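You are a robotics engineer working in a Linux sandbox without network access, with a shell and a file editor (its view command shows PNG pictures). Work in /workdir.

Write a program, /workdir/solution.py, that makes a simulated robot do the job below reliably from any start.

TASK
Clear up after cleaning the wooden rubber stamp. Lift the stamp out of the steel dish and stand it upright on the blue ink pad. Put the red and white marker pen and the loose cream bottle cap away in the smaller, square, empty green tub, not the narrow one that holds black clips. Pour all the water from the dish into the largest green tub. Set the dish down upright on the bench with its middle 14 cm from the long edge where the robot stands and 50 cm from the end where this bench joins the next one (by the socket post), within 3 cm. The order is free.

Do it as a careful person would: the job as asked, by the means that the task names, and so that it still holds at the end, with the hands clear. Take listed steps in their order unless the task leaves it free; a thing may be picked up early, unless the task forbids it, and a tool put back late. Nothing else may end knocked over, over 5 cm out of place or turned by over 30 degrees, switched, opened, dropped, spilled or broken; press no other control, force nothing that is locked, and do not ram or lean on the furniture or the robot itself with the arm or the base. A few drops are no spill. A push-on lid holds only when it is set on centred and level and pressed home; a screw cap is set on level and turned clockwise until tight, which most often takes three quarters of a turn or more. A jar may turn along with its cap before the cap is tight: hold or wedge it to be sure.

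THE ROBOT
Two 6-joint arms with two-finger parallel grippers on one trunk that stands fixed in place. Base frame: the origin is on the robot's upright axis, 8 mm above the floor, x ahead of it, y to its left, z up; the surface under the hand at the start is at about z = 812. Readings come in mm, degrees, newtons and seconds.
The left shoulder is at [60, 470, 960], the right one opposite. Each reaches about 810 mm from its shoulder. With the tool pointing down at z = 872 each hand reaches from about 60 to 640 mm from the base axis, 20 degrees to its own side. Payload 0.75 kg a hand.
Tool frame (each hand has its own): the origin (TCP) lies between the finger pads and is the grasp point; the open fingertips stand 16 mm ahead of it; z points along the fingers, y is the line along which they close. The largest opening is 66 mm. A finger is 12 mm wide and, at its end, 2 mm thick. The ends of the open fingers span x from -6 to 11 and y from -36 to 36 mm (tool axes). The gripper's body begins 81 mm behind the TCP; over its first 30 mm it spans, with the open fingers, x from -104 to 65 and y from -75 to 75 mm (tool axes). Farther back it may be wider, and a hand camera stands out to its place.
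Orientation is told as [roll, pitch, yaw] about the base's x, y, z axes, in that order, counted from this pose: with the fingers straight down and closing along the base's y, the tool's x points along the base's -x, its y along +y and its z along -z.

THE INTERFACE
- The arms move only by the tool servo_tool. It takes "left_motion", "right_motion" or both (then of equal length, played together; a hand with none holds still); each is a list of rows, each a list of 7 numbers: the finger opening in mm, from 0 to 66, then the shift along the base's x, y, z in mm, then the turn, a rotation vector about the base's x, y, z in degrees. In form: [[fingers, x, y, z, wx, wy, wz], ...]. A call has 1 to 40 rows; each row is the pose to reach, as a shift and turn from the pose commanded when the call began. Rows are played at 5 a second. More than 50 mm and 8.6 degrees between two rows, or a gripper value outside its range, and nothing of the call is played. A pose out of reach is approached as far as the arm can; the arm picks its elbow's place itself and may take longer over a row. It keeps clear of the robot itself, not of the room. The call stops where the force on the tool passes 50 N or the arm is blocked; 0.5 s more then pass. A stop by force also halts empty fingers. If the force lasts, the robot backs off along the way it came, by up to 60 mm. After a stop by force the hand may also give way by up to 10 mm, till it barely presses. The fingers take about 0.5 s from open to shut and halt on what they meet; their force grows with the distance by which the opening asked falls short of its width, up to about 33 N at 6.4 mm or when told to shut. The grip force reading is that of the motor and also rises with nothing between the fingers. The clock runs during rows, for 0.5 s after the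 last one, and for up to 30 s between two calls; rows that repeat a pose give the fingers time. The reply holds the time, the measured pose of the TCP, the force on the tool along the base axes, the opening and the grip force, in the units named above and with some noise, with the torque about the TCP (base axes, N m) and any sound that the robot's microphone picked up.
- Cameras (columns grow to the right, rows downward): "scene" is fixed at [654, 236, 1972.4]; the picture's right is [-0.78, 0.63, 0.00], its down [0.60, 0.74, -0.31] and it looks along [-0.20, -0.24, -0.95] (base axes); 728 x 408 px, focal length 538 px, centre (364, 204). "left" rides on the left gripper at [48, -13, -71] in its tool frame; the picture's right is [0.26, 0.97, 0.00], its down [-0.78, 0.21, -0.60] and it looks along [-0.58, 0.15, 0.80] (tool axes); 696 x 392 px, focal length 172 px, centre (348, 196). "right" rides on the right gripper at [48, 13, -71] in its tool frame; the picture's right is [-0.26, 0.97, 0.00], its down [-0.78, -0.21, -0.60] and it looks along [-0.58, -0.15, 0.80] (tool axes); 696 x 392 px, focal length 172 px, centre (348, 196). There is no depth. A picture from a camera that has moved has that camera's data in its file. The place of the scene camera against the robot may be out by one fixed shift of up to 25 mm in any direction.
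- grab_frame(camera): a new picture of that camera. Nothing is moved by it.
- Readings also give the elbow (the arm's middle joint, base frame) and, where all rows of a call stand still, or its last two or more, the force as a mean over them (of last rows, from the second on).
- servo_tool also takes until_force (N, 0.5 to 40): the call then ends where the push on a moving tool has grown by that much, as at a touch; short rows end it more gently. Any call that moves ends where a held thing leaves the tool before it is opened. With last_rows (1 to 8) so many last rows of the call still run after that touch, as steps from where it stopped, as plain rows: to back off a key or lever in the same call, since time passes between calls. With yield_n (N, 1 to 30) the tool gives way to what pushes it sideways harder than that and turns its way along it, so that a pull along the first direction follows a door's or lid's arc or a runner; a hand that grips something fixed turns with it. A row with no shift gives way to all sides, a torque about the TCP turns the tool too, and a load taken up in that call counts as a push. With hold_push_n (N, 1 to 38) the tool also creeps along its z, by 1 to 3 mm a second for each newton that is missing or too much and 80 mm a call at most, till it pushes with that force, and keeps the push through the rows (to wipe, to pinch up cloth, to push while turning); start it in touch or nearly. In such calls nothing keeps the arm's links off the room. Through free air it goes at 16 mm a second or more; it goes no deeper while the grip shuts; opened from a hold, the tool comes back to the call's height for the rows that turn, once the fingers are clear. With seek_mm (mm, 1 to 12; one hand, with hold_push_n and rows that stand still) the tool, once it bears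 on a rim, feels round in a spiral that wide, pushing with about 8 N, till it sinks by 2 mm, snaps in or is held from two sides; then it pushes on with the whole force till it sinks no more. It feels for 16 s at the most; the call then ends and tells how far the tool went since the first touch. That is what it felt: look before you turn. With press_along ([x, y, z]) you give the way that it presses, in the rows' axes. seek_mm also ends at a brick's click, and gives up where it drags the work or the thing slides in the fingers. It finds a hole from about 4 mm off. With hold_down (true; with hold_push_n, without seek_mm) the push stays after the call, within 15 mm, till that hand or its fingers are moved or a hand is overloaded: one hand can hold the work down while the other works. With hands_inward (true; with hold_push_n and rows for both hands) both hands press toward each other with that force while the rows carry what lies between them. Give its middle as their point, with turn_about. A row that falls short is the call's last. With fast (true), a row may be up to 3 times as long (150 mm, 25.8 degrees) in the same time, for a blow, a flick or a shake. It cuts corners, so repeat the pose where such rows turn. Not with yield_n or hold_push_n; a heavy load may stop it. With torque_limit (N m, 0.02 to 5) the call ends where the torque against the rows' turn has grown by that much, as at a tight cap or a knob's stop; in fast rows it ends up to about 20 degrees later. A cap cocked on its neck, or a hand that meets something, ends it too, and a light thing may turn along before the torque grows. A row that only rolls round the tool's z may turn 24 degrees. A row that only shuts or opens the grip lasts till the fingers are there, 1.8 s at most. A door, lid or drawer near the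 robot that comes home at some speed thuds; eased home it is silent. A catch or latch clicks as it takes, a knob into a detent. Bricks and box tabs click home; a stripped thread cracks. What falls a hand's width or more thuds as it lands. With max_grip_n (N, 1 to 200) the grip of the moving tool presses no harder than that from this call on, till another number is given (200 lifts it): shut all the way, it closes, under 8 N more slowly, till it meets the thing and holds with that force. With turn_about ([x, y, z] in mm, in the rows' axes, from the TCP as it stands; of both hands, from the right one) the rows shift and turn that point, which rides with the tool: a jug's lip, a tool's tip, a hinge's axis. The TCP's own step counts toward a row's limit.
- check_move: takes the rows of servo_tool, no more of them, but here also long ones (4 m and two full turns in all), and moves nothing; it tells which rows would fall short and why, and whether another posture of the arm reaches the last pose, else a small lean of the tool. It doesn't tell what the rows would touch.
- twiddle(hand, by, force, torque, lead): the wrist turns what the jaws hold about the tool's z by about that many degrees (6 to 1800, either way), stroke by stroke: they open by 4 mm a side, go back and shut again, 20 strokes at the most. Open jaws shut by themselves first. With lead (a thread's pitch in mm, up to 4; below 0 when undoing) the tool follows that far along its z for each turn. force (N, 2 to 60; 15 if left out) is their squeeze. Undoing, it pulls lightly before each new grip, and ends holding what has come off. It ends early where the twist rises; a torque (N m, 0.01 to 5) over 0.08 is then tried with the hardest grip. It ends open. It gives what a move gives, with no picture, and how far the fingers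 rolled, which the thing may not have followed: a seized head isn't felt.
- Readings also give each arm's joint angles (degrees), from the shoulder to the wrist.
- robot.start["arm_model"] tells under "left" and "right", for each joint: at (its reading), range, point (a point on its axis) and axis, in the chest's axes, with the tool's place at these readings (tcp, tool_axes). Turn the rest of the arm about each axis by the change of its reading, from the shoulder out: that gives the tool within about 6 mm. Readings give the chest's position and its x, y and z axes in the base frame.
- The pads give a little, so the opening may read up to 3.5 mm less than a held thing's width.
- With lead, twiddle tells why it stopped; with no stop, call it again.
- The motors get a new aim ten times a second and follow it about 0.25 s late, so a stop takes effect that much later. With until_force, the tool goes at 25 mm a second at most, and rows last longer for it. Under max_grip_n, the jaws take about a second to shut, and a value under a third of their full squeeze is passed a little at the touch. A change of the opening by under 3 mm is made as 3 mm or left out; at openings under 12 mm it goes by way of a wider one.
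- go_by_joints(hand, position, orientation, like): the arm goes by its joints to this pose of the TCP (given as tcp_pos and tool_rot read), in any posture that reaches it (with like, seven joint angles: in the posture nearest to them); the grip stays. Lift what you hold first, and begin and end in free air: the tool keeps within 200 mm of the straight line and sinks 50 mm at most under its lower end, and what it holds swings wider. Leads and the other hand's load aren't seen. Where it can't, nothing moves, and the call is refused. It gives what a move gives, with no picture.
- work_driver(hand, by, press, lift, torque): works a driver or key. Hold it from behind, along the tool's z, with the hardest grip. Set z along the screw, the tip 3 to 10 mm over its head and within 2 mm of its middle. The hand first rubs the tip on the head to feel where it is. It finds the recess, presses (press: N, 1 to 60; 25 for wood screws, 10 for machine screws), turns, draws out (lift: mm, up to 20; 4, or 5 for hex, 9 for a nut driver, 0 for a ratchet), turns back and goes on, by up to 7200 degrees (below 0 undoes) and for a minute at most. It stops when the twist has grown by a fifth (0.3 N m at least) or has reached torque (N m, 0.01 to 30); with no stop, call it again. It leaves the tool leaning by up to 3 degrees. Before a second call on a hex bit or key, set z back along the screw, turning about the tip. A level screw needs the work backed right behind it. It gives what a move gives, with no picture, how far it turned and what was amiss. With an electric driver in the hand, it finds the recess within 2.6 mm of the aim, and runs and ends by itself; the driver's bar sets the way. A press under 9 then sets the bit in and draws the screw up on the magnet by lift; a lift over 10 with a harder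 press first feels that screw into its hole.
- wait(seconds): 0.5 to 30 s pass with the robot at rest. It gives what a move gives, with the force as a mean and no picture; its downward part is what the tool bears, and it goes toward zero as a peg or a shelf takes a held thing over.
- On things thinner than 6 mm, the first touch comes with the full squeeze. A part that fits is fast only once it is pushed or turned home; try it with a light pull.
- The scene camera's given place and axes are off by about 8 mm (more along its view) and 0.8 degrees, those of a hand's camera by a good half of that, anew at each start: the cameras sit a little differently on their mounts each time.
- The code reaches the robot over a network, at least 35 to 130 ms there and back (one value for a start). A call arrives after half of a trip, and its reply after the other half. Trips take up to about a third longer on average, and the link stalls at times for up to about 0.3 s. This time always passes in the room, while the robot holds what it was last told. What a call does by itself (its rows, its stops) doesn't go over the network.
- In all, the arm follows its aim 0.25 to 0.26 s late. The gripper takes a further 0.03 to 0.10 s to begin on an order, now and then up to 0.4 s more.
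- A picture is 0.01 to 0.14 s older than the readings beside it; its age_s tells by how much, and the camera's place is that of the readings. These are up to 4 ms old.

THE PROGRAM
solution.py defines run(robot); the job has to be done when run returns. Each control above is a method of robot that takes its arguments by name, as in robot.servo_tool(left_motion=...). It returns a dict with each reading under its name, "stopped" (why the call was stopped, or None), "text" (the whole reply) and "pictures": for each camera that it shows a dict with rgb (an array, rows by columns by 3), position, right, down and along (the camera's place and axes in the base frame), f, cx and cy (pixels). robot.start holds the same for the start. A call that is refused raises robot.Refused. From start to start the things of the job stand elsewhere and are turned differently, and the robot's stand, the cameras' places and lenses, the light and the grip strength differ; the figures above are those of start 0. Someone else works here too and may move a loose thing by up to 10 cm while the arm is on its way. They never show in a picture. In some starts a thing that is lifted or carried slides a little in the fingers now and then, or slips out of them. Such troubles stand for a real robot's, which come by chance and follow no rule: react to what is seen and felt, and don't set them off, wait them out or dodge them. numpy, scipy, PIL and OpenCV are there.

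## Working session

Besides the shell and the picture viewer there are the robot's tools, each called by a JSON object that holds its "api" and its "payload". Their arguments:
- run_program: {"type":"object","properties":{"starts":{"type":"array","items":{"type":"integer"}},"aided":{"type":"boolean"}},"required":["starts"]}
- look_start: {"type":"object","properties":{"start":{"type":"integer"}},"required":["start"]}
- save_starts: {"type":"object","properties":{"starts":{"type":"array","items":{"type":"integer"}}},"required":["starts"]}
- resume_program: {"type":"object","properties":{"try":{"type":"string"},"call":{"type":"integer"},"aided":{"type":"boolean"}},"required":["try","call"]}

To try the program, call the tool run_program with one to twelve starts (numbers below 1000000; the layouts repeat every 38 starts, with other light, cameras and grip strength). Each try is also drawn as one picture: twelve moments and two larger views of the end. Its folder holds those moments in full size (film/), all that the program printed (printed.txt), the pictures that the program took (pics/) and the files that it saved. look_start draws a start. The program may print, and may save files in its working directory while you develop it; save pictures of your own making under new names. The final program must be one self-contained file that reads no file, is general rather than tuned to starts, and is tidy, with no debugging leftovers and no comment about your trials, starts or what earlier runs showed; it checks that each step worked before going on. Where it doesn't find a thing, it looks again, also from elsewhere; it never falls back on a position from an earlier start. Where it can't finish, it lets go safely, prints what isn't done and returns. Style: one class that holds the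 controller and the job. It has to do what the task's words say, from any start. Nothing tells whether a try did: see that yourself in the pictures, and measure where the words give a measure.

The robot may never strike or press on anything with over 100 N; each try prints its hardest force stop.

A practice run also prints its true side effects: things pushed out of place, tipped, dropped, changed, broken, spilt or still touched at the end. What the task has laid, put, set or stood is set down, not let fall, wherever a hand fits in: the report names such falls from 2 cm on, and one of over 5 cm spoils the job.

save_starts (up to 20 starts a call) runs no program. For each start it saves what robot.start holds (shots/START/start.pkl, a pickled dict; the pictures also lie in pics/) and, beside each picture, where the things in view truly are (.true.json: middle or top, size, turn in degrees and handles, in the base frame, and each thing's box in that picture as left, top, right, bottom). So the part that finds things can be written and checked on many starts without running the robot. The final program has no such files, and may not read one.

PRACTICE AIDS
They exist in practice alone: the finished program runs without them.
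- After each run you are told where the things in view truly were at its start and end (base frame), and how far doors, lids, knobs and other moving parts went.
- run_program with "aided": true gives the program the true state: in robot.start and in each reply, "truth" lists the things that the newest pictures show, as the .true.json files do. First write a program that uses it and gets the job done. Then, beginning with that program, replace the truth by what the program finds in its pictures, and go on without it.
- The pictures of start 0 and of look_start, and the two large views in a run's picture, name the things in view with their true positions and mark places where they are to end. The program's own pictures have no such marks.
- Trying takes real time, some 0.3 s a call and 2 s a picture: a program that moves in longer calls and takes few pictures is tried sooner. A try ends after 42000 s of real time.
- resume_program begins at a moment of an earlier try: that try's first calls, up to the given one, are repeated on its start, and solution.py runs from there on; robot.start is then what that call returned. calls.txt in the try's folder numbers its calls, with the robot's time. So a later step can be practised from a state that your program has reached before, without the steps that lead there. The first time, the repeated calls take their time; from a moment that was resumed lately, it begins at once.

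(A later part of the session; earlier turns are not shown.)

```bash
cd /workdir; ls dev dev/src runs | head -120; wc -l dev/src/*
```

```text
dev:
aided.py
build.py
common.py
core0.py
final.py
grip.py
plantest.py
show.py
sol.py
src
src_old
sub.py
t1.py
t10.py
t11.py
t12.py
t13.py
t14.py
t15.py
t16.py
t17.py
t18.py
t19.py
t2.py
t20.py
t21.py
t22.py
t23.py
t24.py
t25.py
t26.py
t27.py
t28.py
t29.py
t3.py
t30.py
t31.py
t32.py
t4.py
t5.py
t6.py
t7.py
t8.py
t9.py
vt.py
world.py

dev/src:
0head.py
1geom.py
2motion.py
3plan.py
4vision.py
5track.py
6job.py

runs:
003_start6
004_start0
005_start0
006_start0
007_start0
008_start1
008_start2
008_start3
008_start4
009_start43
009_start44
009_start45
009_start46
009_start47
009_start48
010_start39
010_start49
011_start39
011_start50
011_start51
011_start52
011_start63
011_start65
012_start53
012_start54
012_start55
012_start56
012_start65
012_start88
  132 dev/src/0head.py
  187 dev/src/1geom.py
  134 dev/src/2motion.py
  118 dev/src/3plan.py
  305 dev/src/4vision.py
  108 dev/src/5track.py
  270 dev/src/6job.py
 1254 total
```

```bash
cd /workdir/dev/src; cat 0head.py 1geom.py 2motion.py
```

```text
"""Clear up after cleaning a rubber stamp.

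The pen and the bottle cap go into the square tub, the stamp onto the ink pad,
the water into the large tub, and the dish to a place measured from the bench's
front edge and from its seam with the next bench.

Lengths are in mm and angles in degrees. A pose is a 4 x 4 matrix in the base
frame; most geometry also takes stacks of poses.
"""

from functools import partial
from itertools import product
from types import SimpleNamespace

import cv2
import numpy as np
from scipy import ndimage
from scipy.optimize import least_squares
from scipy.spatial.transform import Rotation

# The robot.
SIDE = {"left": -1, "right": 1}
SHOULDER = {"left": np.array([60.0, 470, 960]), "right": np.array([60.0, -470, 960])}
TRUNK_FRONT, TRUNK_TOP = 175, 900
UPPER_ARM, FOREARM, HAND = 305.9, 300.0, 200.0
ELBOW_CRANK = 11.31
JOINT_LOW = np.array([-100, -70, 26, -165, 8, -167])
JOINT_HIGH = np.array([100, 65, 155, 165, 119, 167])
LAG_RISING = np.array([-0.3, -0.25, -0.2, 0, -0.5, 0])
LAG_FALLING = np.array([0.3, 1.5, 1.1, 0, 0.1, 0])
FINGERS_DOWN = np.diag([-1.0, 1, -1, 1])
WIDE_OPEN = 66
# Blocks (x, y and z ranges, tool frame): rail, camera, bracket, stalk, motor.
HAND_BLOCKS = [
    ((-25, 25), (-75, 75), (-100, -70)),
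    ((42, 66), (-30, 30), (-85, -62)),
    ((-110, -62), (-22, 22), (-138, -94)),
    ((-45, 35), (-25, 25), (-130, -100)),
    ((-35, 35), (-35, 35), (-225, -150)),
]
# Sections of a finger (tool frame): z, lowest x, highest x, thickness.
FINGER_SECTIONS = [(16, -6, 6, 2), (0, -10, 12, 7), (-15, -14, 16, 12),
                   (-30, -18, 22, 16), (-45, -22, 28, 21), (-60, -23, 26, 23)]
# The outline of an open finger's end as the hand's camera sees it (tool frame).
FINGERTIP = np.array([(14.2, 52.6, -20), (8.2, 33, 16), (-2.4, 33, 16), (-15.1, 36.3, -20)])

# The things: half length, half width and corner radius at the top, height,
# how far the foot is drawn in, and the wall's thickness where it is hollow.
BODIES = {
    "cap": (18.5, 18.5, 18.5, 22, 0, None),
    "pen": (67.5, 9.5, 5, 18, 0, None),
    "stamp": (31, 16, 3, 78, 0, None),
    "pad": (55, 108, 3, 16, 0, None),
    "dish": (67, 67, 67, 43, 14, 3),
    "square tub": (85, 80, 12, 170, 10, 10),
    "large tub": (113, 88, 12, 190, 0, 10),
    "narrow tub": (88, 63, 12, 170, 0, None),
}
KNOB_PROFILE = [(6.8, 38), (14.4, 57.5), (15.4, 63.5), (14.3, 69), (10.9, 73.8), (5.8, 76.8), (1, 78)]
# What the cameras see of each thing: its colour and its convex parts, each a
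# stack of level sections (half length, half width, corner radius, height).
LOOKS = {
    "cap": ("pale", [[(18.3, 18.3, 18.3, 0), (18.3, 18.3, 18.3, 21.5)]]),
    "pen": ("red or white", [[(67.5, 3.5, 1, 0.7), (67.5, 8.4, 1, 5.5), (67.5, 8.4, 1, 12.5), (67.5, 3.5, 1, 17.3)]]),
    "stamp": ("wood", [[(29.8, 13.9, 2, 9.3), (29.8, 13.9, 2, 17.5), (28.3, 12.4, 2, 19.5)],
                       [(r, r, r, z) for r, z in KNOB_PROFILE]]),
    "pad": ("blue", [[(50.5, 31.5, 2, 14)]]),
    "dish": ("pale", [[(67, 67, 67, 42.5)], [(52.5, 52.5, 52.5, 4)]]),
    "square tub": ("green", [[(85, 80, 12, 170)]]),
    "large tub": ("green", [[(113, 88, 12, 190)]]),
    "narrow tub": ("green", [[(88, 63, 12, 170)]]),
}
# The quality of match from which a thing can be told from anything else on the bench.
SURE = {"square tub": 0.82, "large tub": 0.76, "narrow tub": 0.74, "dish": 0.56, "stamp": 0.62, "pad": 0.6,
        "pen": 0.7, "cap": 0.83}
# How a thing may lie when it has fallen over: the height of its foot's middle, an axis and the turn about it.
FALLEN = {"stamp": [(15.5, "x", 90), (14, "x", 60), (29.5, "y", 107)], "cap": [(18.3, "x", 90)]}
# How far a seen pose may differ from the expected one: in x, y, z and about x, y, z.
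SPREADS = {
    "level": (30, 30, 0.2, 0.2, 0.2, 20),
    "near": (20, 20, 8, 3, 3, 20),
    "known": (6, 6, 4, 2, 2, 4),
    "far": (40, 40, 25, 2, 2, 20),
    "gripped": (8, 1.5, 8, 3, 12, 3),
    "mount": (10, 10, 10, 0.1, 0.1, 0.1),
}
# Finger openings for taking and letting go, the width that shows a sound hold, and the force.
GRIPS = {
    "cap": SimpleNamespace(opening=56, release=50, width=(18, 42), force=20),
    "pen": SimpleNamespace(opening=38, release=32, width=(12.5, 23), force=200),
    "stamp": SimpleNamespace(opening=54, release=50, width=(22, 33), force=200),
    "dish": SimpleNamespace(opening=32, release=26, width=(1, 9), force=200),
}
# Where the hands look over the bench from: x, y, z, outward lean and yaw.
LOOKOUTS = {
    "left": [(400, 330, 1190, 20, -5), (290, 220, 1200, 16, -15), (290, 480, 1130, 8, -10)],
    "right": [(400, -330, 1190, 20, 5), (290, -220, 1200, 16, 15)],
}
# The middle and the half size (x, y) of the area that the arms can work in.
WORK_MIDDLE, WORK_EXTENT = (520, 60), (320, 660)
STAND_OFF, CLOSE_LOOK = 60.0, 32.0
POUR_ANGLE = 108
NOMINAL_BENCH_HEIGHT = 820.0
DISH_WALL_LEAN = 18.0
DISH_FLOOR = 4.0
PAD_HEIGHT = 14.0
KNOB_HEIGHT = 62.0
DISH_FROM_EDGE, DISH_FROM_SEAM = 140.0, 500.0


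class StampCleanup:
    """The controller (geometry, motion, planning, vision) and the job."""

    def __init__(self, robot):
        self.robot = robot
        self.state = robot.start
        self.command = {hand: self.tool_pose(hand) for hand in SIDE}
        self.home = dict(self.command)
        self.opening = {hand: WIDE_OPEN for hand in SIDE}
        self.lag = {hand: np.array([LAG_FALLING, LAG_RISING]) for hand in SIDE}
        self.slack = {hand: np.full(6, 0.8) for hand in SIDE}
        self.held = {hand: None for hand in SIDE}
        self.mount_error = {hand: np.eye(4) for hand in SIDE}
        self.scene_error = np.eye(4)
        self.hand_camera = {}
        self.things = {}
        self.bench_height = NOMINAL_BENCH_HEIGHT
        self.corner = None
        self.searches = 0
        self.lost = set()
        self.stowed = set()
        self.poured = False

    # ------------------------------------------------------------ geometry

    @staticmethod
    def shift(x=0.0, y=0.0, z=0.0):
        offsets = np.stack(np.broadcast_arrays(x, y, z), -1)
        pose = np.tile(np.eye(4), offsets.shape[:-1] + (1, 1))
        pose[..., :3, 3] = offsets
        return pose

    @staticmethod
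    def turn(axis, degrees):
        angle = np.radians(degrees)
        i, j = {"x": (1, 2), "y": (2, 0), "z": (0, 1)}[axis]
        pose = np.tile(np.eye(4), np.shape(angle) + (1, 1))
        pose[..., i, i] = pose[..., j, j] = np.cos(angle)
        pose[..., j, i] = np.sin(angle)
        pose[..., i, j] = -np.sin(angle)
        return pose

    @staticmethod
    def combine(*factors):
        """All products that take one pose from each factor."""
        poses = np.eye(4)[None]
        for factor in factors:
            poses = (poses[:, None] @ np.reshape(factor, (-1, 4, 4))).reshape(-1, 4, 4)
        return poses

    @staticmethod
    def apply(pose, points):
        return points @ np.swapaxes(pose[..., :3, :3], -1, -2) + pose[..., None, :3, 3]

    @staticmethod
    def moved(pose, offset):
        pose = np.array(pose)
        pose[..., :3, 3] += offset
        return pose

    @staticmethod
    def difference(start, end):
        """Shift and rotation vector (base axes) that lead from start to end."""
        rotation = end[..., :3, :3] @ np.swapaxes(start[..., :3, :3], -1, -2)
        return (end[..., :3, 3] - start[..., :3, 3],
                Rotation.from_matrix(rotation).as_rotvec(degrees=True))

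    def separation(self, start, end):
        """How far two poses are apart, a degree counting as 5 mm."""
        offset, rotation = self.difference(start, end)
        return np.maximum(np.linalg.norm(offset, axis=-1), 5 * np.linalg.norm(rotation, axis=-1))

    @staticmethod
    def ground_distance(a, b):
        return np.linalg.norm(a[..., :2, 3] - b[..., :2, 3], axis=-1)

    @staticmethod
    def yaw(pose):
        return np.degrees(np.arctan2(pose[..., 1, 0], pose[..., 0, 0]))

    @staticmethod
    def tilt(pose):
        return np.degrees(np.arccos(np.clip(pose[..., 2, 2], -1, 1)))

    def between(self, start, end, fractions):
        offset, rotation = self.difference(start, end)
        poses = self.shift(*(start[:3, 3] + np.outer(fractions, offset)).T)
        turns = Rotation.from_rotvec(np.outer(fractions, rotation), degrees=True)
        poses[:, :3, :3] = turns.as_matrix() @ start[:3, :3]
        return poses

    def line(self, start, end):
        return self.between(start, end, np.linspace(0, 1, int(self.separation(start, end) / 10) + 2))

    def backed_off(self, pose, distance):
        """The tool pose drawn back along its fingers and upward."""
        way = [0, 0, 0.7] - pose[..., :3, 2]
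        return self.moved(pose, distance * way / np.linalg.norm(way, axis=-1, keepdims=True))

    # ---------------------------------------------------------- kinematics

    def pose_of_joints(self, hand, joints):
        base, shoulder, elbow, twist, bend, roll = np.moveaxis(joints, -1, 0)
        side = SIDE[hand]
        return (self.shift(*SHOULDER[hand]) @ self.turn("z", side * base)
                @ self.turn("y", shoulder + ELBOW_CRANK) @ self.shift(z=UPPER_ARM)
                @ self.turn("y", elbow - ELBOW_CRANK) @ self.shift(z=FOREARM)
                @ self.turn("z", side * twist) @ self.turn("y", bend)
                @ self.turn("z", side * roll) @ self.shift(z=HAND))

    def joints_of_pose(self, hand, pose):
        """Joint angles with the elbow up; out of reach, the elbow comes out straight."""
        wrist = pose[..., :3, 3] - HAND * pose[..., :3, 2] - SHOULDER[hand]
        span = np.linalg.norm(wrist, axis=-1)
        cosine = (span ** 2 - UPPER_ARM ** 2 - FOREARM ** 2) / (2 * UPPER_ARM * FOREARM)
        fold = np.arccos(np.clip(cosine, -1, 1))
        lean = np.arccos(wrist[..., 2] / span) - np.arctan2(
            FOREARM * np.sin(fold), UPPER_ARM + FOREARM * np.cos(fold))
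        base = np.arctan2(wrist[..., 1], wrist[..., 0])
        rest = self.turn("y", -np.degrees(lean + fold)) @ self.turn("z", -np.degrees(base)) @ pose
        twist = np.arctan2(rest[..., 1, 2], rest[..., 0, 2])
        bend = np.arccos(np.clip(rest[..., 2, 2], -1, 1))
        roll = np.arctan2(rest[..., 2, 1], -rest[..., 2, 0])
        side = SIDE[hand]
        joints = np.degrees(np.stack([side * base, lean, fold, side * twist, bend, side * roll], -1))
        return joints + [0, -ELBOW_CRANK, ELBOW_CRANK, 0, 0, 0]

    @staticmethod
    def joint_margin(joints):
        return np.minimum(joints - JOINT_LOW, JOINT_HIGH - joints).min(-1)

    def tool_pose(self, hand):
        roll, pitch, yaw = self.state[f"{hand}_tool_rot"]
        return (self.shift(*self.state[f"{hand}_tcp_pos"]) @ self.turn("z", yaw)
                @ self.turn("y", pitch) @ self.turn("x", roll) @ FINGERS_DOWN)

    # ----------------------------------------------------------- clearance

    @staticmethod
    def ring(radius, height, count=24):
        angles = np.linspace(0, 2 * np.pi, count, endpoint=False)
        return np.column_stack([radius * np.cos(angles), radius * np.sin(angles), np.full(count, height)])

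    @staticmethod
    def lattice(ranges, spacing=26):
        axes = [np.linspace(low, high, int((high - low) / spacing) + 2) for low, high in ranges]
        return np.stack(np.meshgrid(*axes), -1).reshape(-1, 3)

    @staticmethod
    def finger_points(opening):
        return np.array([(x, sign * (opening / 2 + y), z) for sign in (-1, 1)
                         for z, low, high, thickness in FINGER_SECTIONS
                         for x in (low, high) for y in (0, thickness)])

    def body_points(self, name):
        length, width, radius, height, inset, _ = BODIES[name]
        if radius == length:
            return np.vstack([self.ring(radius / 3, 0, 6), self.ring(radius - inset, 0, 18), self.ring(radius, height, 18)])
        return self.lattice([(-length, length), (-width, width), (0, min(height, 20))])

    def distance_to_thing(self, name, points):
        """Signed distance from points to a thing's body, or to its wall if it is hollow."""
        length, width, radius, height, inset, wall = BODIES[name]
        local = self.apply(np.linalg.inv(self.things[name]), points)
        x, y = np.abs(local[..., 0]) - length + radius, np.abs(local[..., 1]) - width + radius
        outward = (np.hypot(np.maximum(x, 0), np.maximum(y, 0)) + np.minimum(np.maximum(x, y), 0)
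                   - radius + inset * np.clip(1 - local[..., 2] / height, 0, 1))
        if wall:
            outward = np.abs(outward + wall / 2) - wall / 2
        upward = np.abs(local[..., 2] - height / 2) - height / 2
        return np.hypot(np.maximum(outward, 0), np.maximum(upward, 0)) + np.minimum(np.maximum(outward, upward), 0)

    def room(self, name, poses):
        """For each pose of a thing, its gap to the nearest other thing."""
        points = self.apply(poses, self.body_points(name))
        return np.min([self.distance_to_thing(other, points).min(1) for other in self.things if other != name], 0)

    def clearance(self, hand, poses, opening, load=None, touch=()):
        """For each tool pose, the least gap of the hand, forearm and load to anything else.

        The fingers and the load may touch the things (or "bench") named in touch.
        """
        near = self.finger_points(opening)
        if load:
            near = np.vstack([near, self.apply(load.in_hand, self.body_points(load.name))])
        joints = self.joints_of_pose(hand, poses)
        upper = self.turn("z", SIDE[hand] * joints[:, 0]) @ self.turn("y", joints[:, 1] + ELBOW_CRANK)
        elbow = SHOULDER[hand] + UPPER_ARM * upper[:, :3, 2]
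        wrist = poses[:, :3, 3] - HAND * poses[:, :3, 2]
        forearm = np.linspace(wrist, elbow, 10, axis=1)[:, :7]
        rigid = np.vstack([near] + [self.lattice(block) for block in HAND_BLOCKS])
        points = np.concatenate([self.apply(poses, rigid), forearm], 1)
        padding = np.r_[np.zeros(len(near)), np.full(len(rigid) - len(near), 6), np.full(7, 40)]
        gaps = {name: self.distance_to_thing(name, points) for name in self.things
                if not (load and load.name == name)}
        gaps["bench"] = points[..., 2] - self.bench_height
        gaps["trunk"] = np.maximum(points[..., 0] - TRUNK_FRONT, points[..., 2] - TRUNK_TOP)
        return np.min([(gap - padding)[:, len(near) * (name in touch):].min(1) for name, gap in gaps.items()], 0)

    def awkwardness(self, hand, poses, opening, load=None, touch=()):
        """Cost of tool poses: grows near joint limits and obstacles, infinite beyond."""
        margin = self.joint_margin(self.joints_of_pose(hand, poses))
        cost = np.where(margin > 0, np.maximum(22 - margin, 0) ** 2 / 10, np.inf)
        reachable = np.flatnonzero(margin > 0)
        for first in range(0, len(reachable), 500):
            batch = reachable[first:first + 500]
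            gap = self.clearance(hand, poses[batch], opening, load, touch)
            cost[batch] += np.where(gap > 0, np.maximum(22 - gap, 0) ** 2 / 6, np.inf)
        return cost

    # -------------------------------------------------------------- motion

    def raised(self, hand, pose, height, swing=0):
        """The pose lifted to at least this height, swung aside on the way and drawn in as the reach demands."""
        rise = max(height - pose[2, 3], 0)
        reach = max(601 - 0.15 * rise, 580)
        pose = self.nudged(pose, [0, 0, rise], [0, 0, swing * min(rise / 180, 1)], SHOULDER[hand])
        wrist = pose[:3, 3] - HAND * pose[:3, 2] - SHOULDER[hand]
        room = np.sqrt(max(reach ** 2 - wrist[2] ** 2, 1)) / np.hypot(*wrist[:2])
        return self.moved(pose, np.append(wrist[:2] * min(room - 1, 0), 0))

    def sweep(self, hand, start, end):
        """Poses from start to end within the joints' ranges, or None.

        The tool turns evenly where the wrist allows it, which keeps a load level.
        """
        fractions = np.linspace(0, 1, int(self.separation(start, end) / 10) + 2)
        first, last = self.joints_of_pose(hand, start), self.joints_of_pose(hand, end)
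        joints = first + np.outer(fractions, last - first)
        by_joints = self.pose_of_joints(hand, joints)
        swing = self.turn("z", SIDE[hand] * joints[:, 0])
        even = swing @ self.between(swing[0].T @ start, swing[-1].T @ end, fractions)
        straight = even.copy()
        straight[:, :3, 3] = self.between(start, end, fractions)[:, :3, 3]
        even[:, :3, 3] = by_joints[:, :3, 3] + HAND * (even[:, :3, 2] - by_joints[:, :3, 2])
        for poses in (straight, even):
            if self.playable(hand, poses):
                return poses
        return by_joints if not self.carries_water(hand) and self.playable(hand, by_joints) else None

    def carries_water(self, hand):
        return bool(self.held[hand]) and self.held[hand].name == "dish" and not self.poured

    def playable(self, hand, poses):
        joints = self.joints_of_pose(hand, poses)
        margins = self.joint_margin(joints)
        return margins.min() > min(margins[0] - 1, -3.5) and np.abs(np.diff(joints, axis=0)).max() < 25

    def route(self, hand, start, goal):
        """The lowest way from start to goal that keeps well clear of everything."""
        opening, load = self.state[f"{hand}_opening"], self.held[hand]
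        ends = np.array([start, goal])
        end_gaps = self.clearance(hand, ends, opening, load)
        best, best_lack = None, 15
        for swing, rise in product((0, -7, 7), range(0, 391, 30)):
            height = ends[:, 2, 3].min() + rise
            stops = [start, self.raised(hand, start, height, swing), self.raised(hand, goal, height, swing), goal]
            legs = [self.sweep(hand, a, b) for a, b in zip(stops, stops[1:])]
            if any(leg is None for leg in legs):
                continue
            path = np.concatenate(legs)
            from_ends = np.linalg.norm(path[:, None, :3, 3] - ends[:, :3, 3], axis=2)
            wanted = np.minimum((end_gaps - 2 + 0.12 * from_ends).min(1), 28)
            lack = (wanted - self.clearance(hand, path, opening, load)).max()
            if lack < best_lack - 3 or lack <= 0:
                best, best_lack = path, lack
            if lack <= 0:
                break
        if best is None:
            raise RuntimeError(f"the {hand} hand has no clear way")
        return best

    def pace(self, hand):
        """The speed of travel in mm a row."""
        return 16 if self.carries_water(hand) else 25 if self.held[hand] else 38

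    def travel(self, hand, goal):
        self.follow(hand, self.route(hand, self.tool_pose(hand), goal), self.pace(hand))

    def slide(self, hand, goal, speed=14):
        self.follow(hand, self.line(self.tool_pose(hand), goal), speed)

    def settle(self, hand, goal, tolerance=2.5):
        """Go straight to a pose in free air and correct what is left of the error."""
        for _ in range(3):
            self.slide(hand, goal)
            if np.linalg.norm(self.tool_pose(hand)[:3, 3] - goal[:3, 3]) < tolerance:
                break

    def follow(self, hand, path, speed, contact=False):
        """Play a path at speed (mm a row), easing in and out and leading each joint by its lag."""
        if not self.playable(hand, path):
            raise RuntimeError(f"a pose is out of the {hand} arm's reach")
        along = np.r_[0, np.cumsum(self.separation(path[:-1], path[1:]) + 1e-6)]
        count = int(along[-1] / speed) + 3
        steps = np.minimum(np.minimum(np.arange(count), np.arange(count)[::-1]) + 1, 3)
        places = np.interp(np.cumsum(steps) / steps.sum() * along[-1], along, np.arange(len(path)))
        indices = np.minimum(places.astype(int), len(path) - 2)
        poses = [self.between(path[i], path[i + 1], [place - i])[0] for i, place in zip(indices, places)]
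        joints = self.joints_of_pose(hand, np.array([path[0]] + poses))
        falling, rising = self.lag[hand]
        aims = []
        for before, after in zip(joints, joints[1:]):
            self.slack[hand] = np.clip(self.slack[hand] + (after - before) / 0.3, 0, 1)
            aims.append(self.pose_of_joints(hand, after - falling - self.slack[hand] * (rising - falling)))
        self.play(hand, aims)
        if not contact:
            error = self.joints_of_pose(hand, self.tool_pose(hand)) - joints[-1]
            share = np.array([1 - self.slack[hand], self.slack[hand]])
            self.lag[hand] += 0.7 * share * np.clip(error, -1.5, 1.5) * (LAG_RISING != 0)

    def play(self, hand, aims, **options):
        """Send poses as rows, split so that no row and no call is too long."""
        poses = [self.command[hand]]
        for aim in aims:
            parts = int(self.separation(poses[-1], aim) / 41) + 1
            poses.extend(self.between(poses[-1], aim, np.arange(1, parts + 1) / parts))
        poses = np.array(poses[1:])
        for batch in np.array_split(poses, (len(poses) + 39) // 40):
            offsets, rotations = self.difference(self.command[hand], batch)
            rows = np.column_stack([np.full(len(batch), self.opening[hand]), offsets, rotations])
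            self.state = self.robot.servo_tool(**{f"{hand}_motion": rows.tolist()}, **options)
            self.command[hand] = batch[-1]
            if self.state["stopped"] or "out of reach" in self.state["text"]:
                reason = self.state["stopped"] or "out of reach"
                self.state = self.robot.wait(seconds=0.5)
                joints = self.joints_of_pose(hand, self.tool_pose(hand))
                self.command[hand] = self.pose_of_joints(hand, joints - self.lag[hand].mean(0))
                raise RuntimeError(f"the {hand} arm stopped: {reason}")

    def set_fingers(self, hand, opening, **options):
        self.opening[hand] = opening
        self.play(hand, [self.command[hand]] * 4, **options)
        return self.state[f"{hand}_opening"]

    def lower_to_touch(self, hand, goal):
        """Lower the load to where it should land, and on until something bears it."""
        for depth in (4, 9, 14, 20, 26):
            aim = self.moved(goal, [0, 0, -depth])
            self.follow(hand, self.line(self.tool_pose(hand), aim), 5, contact=True)
            if self.tool_pose(hand)[2, 3] - aim[2, 3] > 4.5:
                return
        raise RuntimeError("nothing bears the load")
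```

```bash
cd /workdir/dev/src; cat 3plan.py 5track.py 6job.py
```

```text
    # ------------------------------------------------------------ planning

    def grasp_choices(self, name):
        """Tool poses in a thing's own frame, with what each costs."""
        around = self.turn("z", np.arange(0, 360, 10))
        either_way = self.turn("z", [0, 180])
        if name == "cap":
            grasps = self.combine(around, self.turn("y", np.arange(-55, 41, 5)), FINGERS_DOWN, self.shift(-1, 0, -6))
        elif name == "pen":
            grasps = self.combine(self.shift(x=[0, -15, 15, -30, 30]), either_way, self.turn("x", [0, -10, 10]),
                                  self.turn("y", np.arange(-50, 41, 10)), FINGERS_DOWN, self.shift(z=-8))
        elif name == "stamp":
            grasps = self.combine(self.shift(z=KNOB_HEIGHT), around, self.turn("y", np.arange(-80, 61, 5)),
                                  FINGERS_DOWN, self.shift(x=-1))
        else:
            grasps = self.combine(around, self.shift(62.5, 0, 32), self.turn("y", DISH_WALL_LEAN),
                                  self.turn("z", [-90, 90]), self.turn("y", np.arange(-55, 46, 10)), FINGERS_DOWN)
        cost = (180 - self.tilt(grasps)) ** 2 / 120 + 60 * np.maximum(grasps[:, 2, 0], 0)
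        if name in ("cap", "pen"):
            lowest = self.apply(grasps, self.finger_points(GRIPS[name].opening))[..., 2].min(1)
            grasps[:, 2, 3] += (2.5 if name == "cap" else 0) - lowest
            cost += 0.5 * np.abs(grasps[:, 0, 3] + 8 * grasps[:, 0, 2]) + 100 * np.abs(grasps[:, 2, 1])
        return grasps, cost

    def share_out_of_view(self, hand, name, grasps):
        """For each grasp, how much of the thing the hand's camera would miss on the way there."""
        camera = self.hand_camera[hand]
        to_tool = np.linalg.inv(self.backed_off(self.things[name] @ grasps, CLOSE_LOOK)) @ self.things[name]
        pixels = self.project(camera, self.apply(to_tool, np.vstack(self.shape(name).parts)[::4]))
        return (np.abs(pixels / camera.lens[:2, 2] - 1) > 0.95).any(-1).mean(-1)

    def visit_cost(self, hand, poses, name, touch):
        """Cost of coming to tool poses with open fingers from their stand-off."""
        cost = self.awkwardness(hand, poses, GRIPS[name].opening, touch=touch)
        possible = np.isfinite(cost)
        cost[possible] += self.awkwardness(hand, self.backed_off(poses[possible], STAND_OFF), WIDE_OPEN, touch=touch)
        return cost

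    def landing_cost(self, hand, name, grasps, landings):
        """For each landing (a pose of the thing) and each grasp, the cost of setting it down so."""
        now = self.things[name]
        joints = self.joints_of_pose(hand, now @ grasps)
        costs = []
        for landing in landings:
            self.things[name] = landing
            swing = np.abs(self.joints_of_pose(hand, landing @ grasps) - joints).max(1)
            costs.append(self.visit_cost(hand, landing @ grasps, name, (name, "bench"))
                         + np.where(swing < 170, 0.1 * swing, np.inf))
        self.things[name] = now
        return np.array(costs)

    def plan_grasp(self, hand, name, landings=None, pour=False):
        """The best grasp (thing's frame) that also serves for what follows, or None."""
        grasps, cost = self.grasp_choices(name)
        cost += 100 * self.share_out_of_view(hand, name, grasps)
        cost += self.visit_cost(hand, self.things[name] @ grasps, name, (name, "bench"))
        grasps, cost = grasps[np.isfinite(cost)], cost[np.isfinite(cost)]
        if landings is not None and len(grasps):
            cost += self.landing_cost(hand, name, grasps, landings).min(0)
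        best, best_cost = None, np.inf
        for index in np.argsort(cost)[:12]:
            if cost[index] >= best_cost:
                break
            if pour:
                cost[index] += self.plan_pour(hand, SimpleNamespace(name=name, in_hand=np.linalg.inv(grasps[index])))[1]
            if cost[index] < best_cost:
                best, best_cost = grasps[index], cost[index]
        return best

    def plan_pour(self, hand, load):
        """Tool poses that tip the dish over a lip held above the large tub's middle, and their cost."""
        tub = self.things["large tub"]
        rim_height = self.bench_height + BODIES["large tub"][3]
        grasp = np.linalg.inv(load.in_hand)
        grip_side = np.degrees(np.arctan2(grasp[1, 3], grasp[0, 3]))
        tips = np.arange(0, POUR_ANGLE + 1, 9)
        lips = np.arange(80, 281, 20)
        from_lip = self.shift(-BODIES["dish"][0], 0, -BODIES["dish"][3]) @ self.turn("z", -grip_side - lips) @ grasp
        paths = (self.turn("z", np.arange(0, 360, 15))[:, None, None] @ self.shift(x=-12)
                 @ self.turn("y", tips) @ from_lip[:, None]).reshape(-1, len(tips), 4, 4)
        points = np.vstack([self.apply(load.in_hand, self.body_points("dish"))]
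                           + [self.lattice(block, 500) for block in HAND_BLOCKS])
        lift = 28 - self.apply(paths, points)[..., 2].min(-1)
        paths = self.shift(tub[0, 3], tub[1, 3], rim_height + lift) @ paths
        joints = self.joints_of_pose(hand, paths)
        margin = self.joint_margin(joints).min(1)
        stride = np.abs(np.diff(joints, axis=1)).max((1, 2))
        approach = np.abs(joints[:, 0] - self.joints_of_pose(hand, self.things["dish"] @ grasp)).max(1)
        cost = np.maximum(25 - margin, 0) ** 2 / 10 + 0.4 * lift[:, 3:].mean(1) + stride + 0.15 * approach
        cost[(margin < 0) | (stride > 24)] = np.inf
        return paths[cost.argmin()], cost.min()

    def plan_release(self, hand):
        """Tool poses above and in the square tub, with the load as low as the hand allows."""
        load, tub = self.held[hand], self.things["square tub"]
        length, width, _, height, _, wall = BODIES["square tub"]
        outward = tub[:2, 3] - SHOULDER[hand][:2]
        middle = load.in_hand @ self.shift(z=BODIES[load.name][3] / 2)
        poses = self.combine(
            self.shift(tub[0, 3], tub[1, 3], self.bench_height + height),
            self.turn("z", np.degrees(np.arctan2(outward[1], outward[0]))), self.shift(x=[-36, -18, 0, 18]),
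            self.shift(z=np.arange(-45, 61, 15)), self.turn("z", [-20, 0, 20]),
            self.turn("y", np.arange(-88, 1, 8)), FINGERS_DOWN, self.turn("z", np.arange(-150, 151, 30)),
            self.shift(*-middle[:3, 3]))
        in_tub = self.apply(np.linalg.inv(tub) @ poses @ load.in_hand, self.body_points(load.name))
        room = ([length - wall, width - wall] - np.abs(in_tub[..., :2])).min((1, 2))
        fits = room > 8
        poses = poses[fits]
        cost = (self.awkwardness(hand, poses, GRIPS[load.name].release, load)
                + 0.4 * in_tub[fits, :, 2].mean(1) + np.maximum(40 - room[fits], 0) ** 2 / 15)
        for index in np.argsort(cost)[:min(np.isfinite(cost).sum(), 60)]:
            depth = height - in_tub[fits][index, :, 2].min()
            above = self.raised(hand, poses[index], poses[index, 2, 3] + max(depth + 35, 20))
            way = self.line(above, poses[index])
            if self.playable(hand, way[::-1]) and self.clearance(hand, way, GRIPS[load.name].release, load).min() > 5:
                return above, poses[index]
        raise RuntimeError("the square tub is out of reach")

    # ------------------------------------------------------- keeping track

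    def free_hands(self):
        return [hand for hand in SIDE if not self.held[hand]]

    def at_rest(self):
        carried = [load.name for load in self.held.values() if load]
        return [name for name in self.things if name not in carried]

    def look_around(self):
        """Views from the scene camera and from the free hands' lookouts, which vary from time to time."""
        offset = self.ring(25 * min(self.searches, 1), 0, 3)[self.searches % 3]
        self.searches += 1
        views = []
        for hand in self.free_hands():
            self.opening[hand] = WIDE_OPEN
            if hand not in self.hand_camera:
                self.travel(hand, self.shift(480, SHOULDER[hand][1], 1290) @ self.turn("y", -75) @ FINGERS_DOWN)
                self.calibrate(hand)
            for *place, lean, yaw in LOOKOUTS[hand]:
                tilted = self.turn("y", -lean) @ self.turn("z", yaw) @ FINGERS_DOWN
                self.travel(hand, self.moved(tilted, place + offset))
                views.append(self.picture_past_fingers(hand))
            self.park(hand)
            views.append(self.picture_past_fingers(hand))
        return [self.picture("scene")] + views

    def map_bench(self):
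        """Find all things and the corner from which the dish's place is measured."""
        for _ in range(3):
            views = self.look_around()
            for name in SURE:
                self.discover(views[:1], name)
            views = self.register(views)
            for name in SURE:
                if name not in self.things:
                    self.discover(views, name)
            edge = self.find_edge(views)
            self.corner = None if edge is None else self.find_seam(views, edge)
            if self.corner is not None:
                return
        raise RuntimeError("the bench's corner is not found")

    def survey(self):
        """Follow the things in a new scene picture. Gives those that are seen and those that have moved."""
        view, seen, moved = self.picture("scene"), set(), set()
        for name in self.at_rest():
            known = self.things[name]
            support = self.fit(view, self.shape(name), known, "level", 4)[1]
            least = 0.42 if "tub" in name else SURE[name]
            pose = self.find(view, name, known, 130, "level", max(least, support + 0.15)) if support < 0.75 else None
            if pose is not None or support > 0.7 * least:
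                seen.add(name)
            if pose is not None and self.ground_distance(pose, known) > 15:
                self.things[name] = self.grounded(view, name, pose)
                moved.add(name)
        self.lost -= seen
        return SimpleNamespace(seen=seen, moved=moved)

    def locate(self, *names):
        """Make sure where things are: by the scene camera, then with the free hands parked, then from their lookouts."""
        missing = set(names) - self.survey().seen
        if missing:
            for hand in self.free_hands():
                self.park(hand)
            missing -= self.survey().seen
        views = self.register(self.look_around()) if missing else []
        for name in missing:
            if not self.discover(views, name):
                raise RuntimeError(f"the {name} is not found")
            self.lost.discard(name)

    def check_in_place(self, name):
        known = self.things[name]
        self.locate(name)
        if self.ground_distance(known, self.things[name]) > 15:
            raise RuntimeError(f"the {name} has moved")

    def look(self, hand, name, guess):
        """A thing's pose as the hand's camera sees it, which shares the error of the arm's readings."""
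        view = self.picture(hand)
        for extent in (40, 130):
            pose = self.find(view, name, self.shift(z=[0, -9, 9]) @ guess, extent, "near", 0.55)
            if pose is not None:
                if self.ground_distance(pose, guess) > 35 or self.separation(pose, guess) > 100:
                    self.things[name] = self.grounded(view, name, pose)
                    return None
                return pose
        self.lost.add(name)
        raise RuntimeError(f"the {hand} hand does not see the {name}")

    def align_map(self, name, seen):
        """Shift all that is known toward a close look at one thing, which is the surest measure."""
        change = self.shift(*0.7 * np.clip(self.middle(name, seen) - self.middle(name, self.things[name]), -18, 18))
        self.things = {name: change @ pose for name, pose in self.things.items()}
        self.scene_error = change @ self.scene_error
        self.bench_height += change[2, 3]
        if self.corner is not None:
            self.corner = change @ self.corner

    def look_at_load(self, hand):
        """Measure anew how the load sits in the fingers; a pen, seen along its length, tells too little."""
        load, tool = self.held[hand], self.tool_pose(hand)
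        if load.name != "pen":
            starts = tool @ self.turn("y", [0, -25, 25]) @ load.in_hand
            pose = self.confirm(self.picture(hand), load.name, starts, "gripped", 0.42, tool[:3, :3])
            load.in_hand = load.in_hand if pose is None else np.linalg.inv(tool) @ pose

    # ------------------------------------------------------------ handling

    def holds(self, hand):
        low, high = GRIPS[self.held[hand].name].width
        return low < self.state[f"{hand}_opening"] < high

    def check_hold(self, hand):
        if self.held[hand] and not self.holds(hand):
            raise RuntimeError(f"the {self.held[hand].name} is not held")

    def nearer_hand(self, pose):
        return min(SIDE, key=lambda hand: np.linalg.norm(pose[:3, 3] - SHOULDER[hand]))

    def park(self, hand):
        if self.separation(self.tool_pose(hand), self.home[hand]) > 40:
            self.travel(hand, self.home[hand])

    def approach(self, hand, plan):
        """Travel to the first of the poses that plan gives, in stages, and plan anew if a thing moves."""
        for _ in range(6):
            poses = plan()
            path = self.route(hand, self.tool_pose(hand), poses[0])
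            stops = np.linspace(0, len(path) - 1, len(path) // 26 + 2).astype(int)
            for first, last in zip(stops, stops[1:]):
                self.follow(hand, path[first:last + 1], self.pace(hand))
                self.check_hold(hand)
                if self.survey().moved:
                    break
            else:
                return poses
        raise RuntimeError("the things do not stay where they are seen")

    def take(self, hand, name, landings=None, pour=False):
        """Go to a thing, correct the approach by the hand's camera, grip it and lift it."""
        def plan():
            grasp = self.plan_grasp(hand, name, landings and landings(), pour)
            if grasp is None:
                raise RuntimeError(f"the {name} is out of reach")
            return self.backed_off(self.things[name] @ grasp, STAND_OFF), grasp

        for other in set(SIDE) - {hand}:
            self.park(other)
        self.opening[hand] = WIDE_OPEN
        for _ in range(3):
            grasp = self.approach(hand, plan)[1]
            seen = self.look(hand, name, self.things[name])
            if seen is not None:
                self.settle(hand, self.backed_off(seen @ grasp, CLOSE_LOOK), 4)
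                seen = self.look(hand, name, seen)
            if seen is not None:
                break
        else:
            raise RuntimeError(f"the {name} does not stay where it is seen")
        self.align_map(name, seen)
        self.opening[hand] = GRIPS[name].opening
        self.follow(hand, self.line(self.tool_pose(hand), seen @ grasp), 8, contact=True)
        if np.linalg.norm(self.difference(self.tool_pose(hand), seen @ grasp)[0]) > 11:
            raise RuntimeError(f"the fingers do not get round the {name}")
        self.set_fingers(hand, 0, max_grip_n=GRIPS[name].force)
        tool = self.tool_pose(hand)
        lifted = self.raised(hand, tool, tool[2, 3] + (65 if name == "stamp" else 28))
        self.held[hand] = SimpleNamespace(name=name, in_hand=np.linalg.inv(tool) @ seen, lifted=lifted)
        self.check_hold(hand)
        self.slide(hand, lifted, self.pace(hand) / 2)
        self.check_hold(hand)
        self.look_at_load(hand)

    def fetch(self, name, target, landings=None, pour=False):
        """Get a thing into the hand nearer to the target; if it cannot take it, it is brought closer first."""
        hand = self.nearer_hand(target)
        if not self.held[hand]:
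            self.locate(name)
            if self.plan_grasp(hand, name, landings and landings(), pour) is None:
                helper = self.nearer_hand(self.things[name])
                self.take(helper, name, partial(self.free_places, name))
                self.put(helper, partial(self.free_places, name))
            self.take(hand, name, landings, pour)
        return hand

    def back_off(self, hand):
        self.slide(hand, self.raised(hand, self.backed_off(self.tool_pose(hand), STAND_OFF), 0))

    def let_go(self, hand):
        self.set_fingers(hand, np.clip(self.state[f"{hand}_opening"] + 12, GRIPS[self.held[hand].name].release, WIDE_OPEN))
        self.held[hand] = None
        self.back_off(hand)

    def put(self, hand, landings, on_pad=False):
        """Carry the load to the best of the landings, set it down and see that it stands there."""
        load = self.held[hand]

        def plan():
            places = landings()
            costs = self.landing_cost(hand, load.name, np.linalg.inv(load.in_hand)[None], places)[:, 0]
            if not np.isfinite(costs).any():
                raise RuntimeError(f"the place for the {load.name} is out of reach")
            return self.moved(places[costs.argmin()], [0, 0, 40]) @ np.linalg.inv(load.in_hand), places[costs.argmin()]

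        landing = self.approach(hand, plan)[1]
        aim = self.sight_pad(hand, landing) if on_pad else self.sight_bench(hand, landing)
        self.hover(hand, self.moved(aim, [0, 0, 12]))
        self.lower_to_touch(hand, aim @ np.linalg.inv(load.in_hand))
        self.things[load.name] = landing
        self.let_go(hand)
        if self.look(hand, load.name, aim) is None:
            raise RuntimeError(f"the {load.name} does not stand where it was set down")

    def hover(self, hand, pose):
        """Bring the load to a pose close by and see how it sits now."""
        self.settle(hand, pose @ np.linalg.inv(self.held[hand].in_hand))
        self.check_hold(hand)
        self.look_at_load(hand)

    def sight_pad(self, hand, landing):
        """Where a landing on the pad lies by the arm's readings, seen with the stamp held aside."""
        load = self.held[hand]
        asides = self.shift(*np.outer([35, -35], self.tool_pose(hand)[:2, 1]).T, 26) @ landing
        costs = self.awkwardness(hand, asides @ np.linalg.inv(load.in_hand), self.state[f"{hand}_opening"], load)
        self.hover(hand, asides[costs.argmin()] if np.isfinite(costs).any() else self.moved(landing, [0, 0, 20]))
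        view = self.picture(hand)
        view.colours["blue"][ndimage.maximum_filter(view.colours["wood"], 9) > 1] = np.nan
        starts = self.shift(*np.vstack([self.ring(0, 0, 1), self.ring(20, 0, 6)]).T) @ self.things["pad"]
        pad = self.confirm(view, "pad", starts, "known", 0.3)
        if pad is None:
            raise RuntimeError("the pad is not under the stamp")
        return pad @ np.linalg.inv(self.things["pad"]) @ landing

    def sight_bench(self, hand, landing):
        """Where a landing on the bench lies by the arm's readings, from the scene camera's view of the load."""
        load = self.held[hand]
        self.hover(hand, self.moved(landing, [0, 0, 20]))
        reckoned = self.tool_pose(hand) @ load.in_hand
        seen = self.find(self.picture("scene"), load.name, reckoned, 20, "level", 0.5)
        return landing if seen is None else self.moved(landing, (reckoned - seen)[:3, 3])

    def recover(self, keep):
        """After a failed step, get the hands out of the way; a sound load is kept or else put down."""
        for hand, load in self.held.items():
            try:
                if load and self.holds(hand):
                    self.travel(hand, load.lifted)
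                    if keep:
                        continue
                    self.put(hand, partial(self.old_places, load.name))
                elif load:
                    self.lost.add(load.name)
                    self.let_go(hand)
                elif self.tool_pose(hand)[2, 3] < self.bench_height + 80:
                    self.back_off(hand)
                self.park(hand)
            except (RuntimeError, self.robot.Refused) as trouble:
                print(f"While clearing the {hand} hand: {trouble}")

    # ----------------------------------------------------------------- job

    def free_places(self, name):
        """Poses of a thing on the bench, near the robot's middle and clear of the other things."""
        spots = self.combine(self.dish_goal(), self.shift(x=np.arange(-60, 151, 30)), self.shift(y=np.arange(-390, 151, 30)))
        turns = self.turn("z", np.arange(0, 360, 30))
        room = self.room(name, self.combine(spots, turns)).reshape(len(spots), -1).min(1)
        cost = 30 * np.maximum(35 - room, 0) + spots[:, 0, 3] + np.abs(spots[:, 1, 3])
        return self.combine(spots[np.argsort(cost)[:3]], turns)

    def old_places(self, name):
        """Where a carried thing came from or, if that is taken now, free places."""
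        origin = self.things[name][None]
        return origin if self.room(name, origin)[0] > 2 else self.free_places(name)

    def stow(self, name):
        self.locate("square tub")
        hand = self.fetch(name, self.things["square tub"])
        above, inside = self.approach(hand, partial(self.plan_release, hand))
        self.check_in_place("square tub")
        self.slide(hand, inside)
        self.check_hold(hand)
        self.set_fingers(hand, GRIPS[name].release)
        self.held[hand] = None
        del self.things[name]
        self.stowed.add(name)
        self.slide(hand, above)

    def pad_places(self):
        return self.things["pad"] @ self.shift(z=PAD_HEIGHT) @ self.turn("z", [0, 180])

    def ink_stamp(self):
        self.locate("pad")
        self.put(self.fetch("stamp", self.things["pad"], self.pad_places), self.pad_places, on_pad=True)

    def dish_goal(self):
        if self.corner is None:
            raise RuntimeError("the bench's corner is not known")
        return self.corner @ self.shift(DISH_FROM_EDGE, -DISH_FROM_SEAM)

    def dish_places(self):
        """The dish at its goal, turned any way; a little aside if another thing is too close."""
        spots = self.dish_goal() @ self.shift(*np.vstack([self.ring(0, 0, 1), self.ring(12, 0)]).T)
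        room = np.minimum(self.room("dish", spots), 10)
        if room.max() < 2:
            raise RuntimeError("the dish's place is not free")
        return spots[room.argmax()] @ self.turn("z", np.arange(0, 360, 15))

    def pour(self):
        if not any(self.held.values()):
            self.locate("stamp", "dish", "large tub")
        if self.ground_distance(self.things["stamp"], self.things["dish"]) < BODIES["dish"][0]:
            raise RuntimeError("the stamp is still in the dish")
        hand = self.fetch("dish", self.things["large tub"], self.dish_places, True)
        load = self.held[hand]
        path = self.approach(hand, lambda: self.plan_pour(hand, load)[0])
        self.check_in_place("large tub")
        self.follow(hand, path, 14)
        self.state = self.robot.wait(seconds=2)
        self.poured = self.holds(hand) and self.tilt(self.tool_pose(hand) @ load.in_hand) > POUR_ANGLE - 12
        self.follow(hand, path[::-1], 32)
        if not self.poured:
            raise RuntimeError("the dish was not tipped far enough")

    def place_dish(self):
        if not self.poured:
            raise RuntimeError("the dish is not empty yet")
        carrying = [hand for hand in SIDE if self.held[hand]]
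        self.put(carrying[0] if carrying else self.fetch("dish", self.dish_goal(), self.dish_places), self.dish_places)

    def is_stowed(self, name):
        if name in self.stowed and self.discover([self.picture("scene")], name):
            self.stowed.remove(name)
        return name in self.stowed

    def stands_at(self, name, place, tolerance):
        if name not in self.at_rest() or name in self.lost:
            return False
        seen = self.find(self.picture("scene"), name, self.things[name], 20, "level", SURE[name])
        pose = self.things[name] if seen is None else seen
        return self.tilt(pose) < 15 and self.ground_distance(pose, place) < tolerance

    def attempt(self, chore, action):
        """Try a chore, and once more if its thing is still in the hand after a failure."""
        for keep in (True, False):
            try:
                action()
                return
            except (RuntimeError, self.robot.Refused) as trouble:
                print(f"While trying to {chore}: {trouble}")
                self.recover(keep)
            if not any(self.held.values()):
                return

    def work(self):
        """Go through the chores until a last look, with the hands clear, shows them all done."""
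        chores = [
            ("map the bench", self.map_bench, lambda: self.corner is not None),
            ("put the pen into the square tub", partial(self.stow, "pen"), partial(self.is_stowed, "pen")),
            ("put the cap into the square tub", partial(self.stow, "cap"), partial(self.is_stowed, "cap")),
            ("stand the stamp on the ink pad", self.ink_stamp,
             lambda: "pad" in self.things and self.stands_at("stamp", self.things["pad"], 20)),
            ("pour the water into the large tub", self.pour, lambda: self.poured),
            ("set the dish down at its place", self.place_dish,
             lambda: self.poured and self.stands_at("dish", self.dish_goal(), 18)),
        ]
        for _ in range(6):
            for chore, action, done in chores:
                if not done():
                    self.attempt(chore, action)
            self.recover(keep=False)
            self.survey()
            undone = [chore for chore, _, done in chores if not done()]
            if not undone:
                return
        print("Not done:", "; ".join(undone))
```

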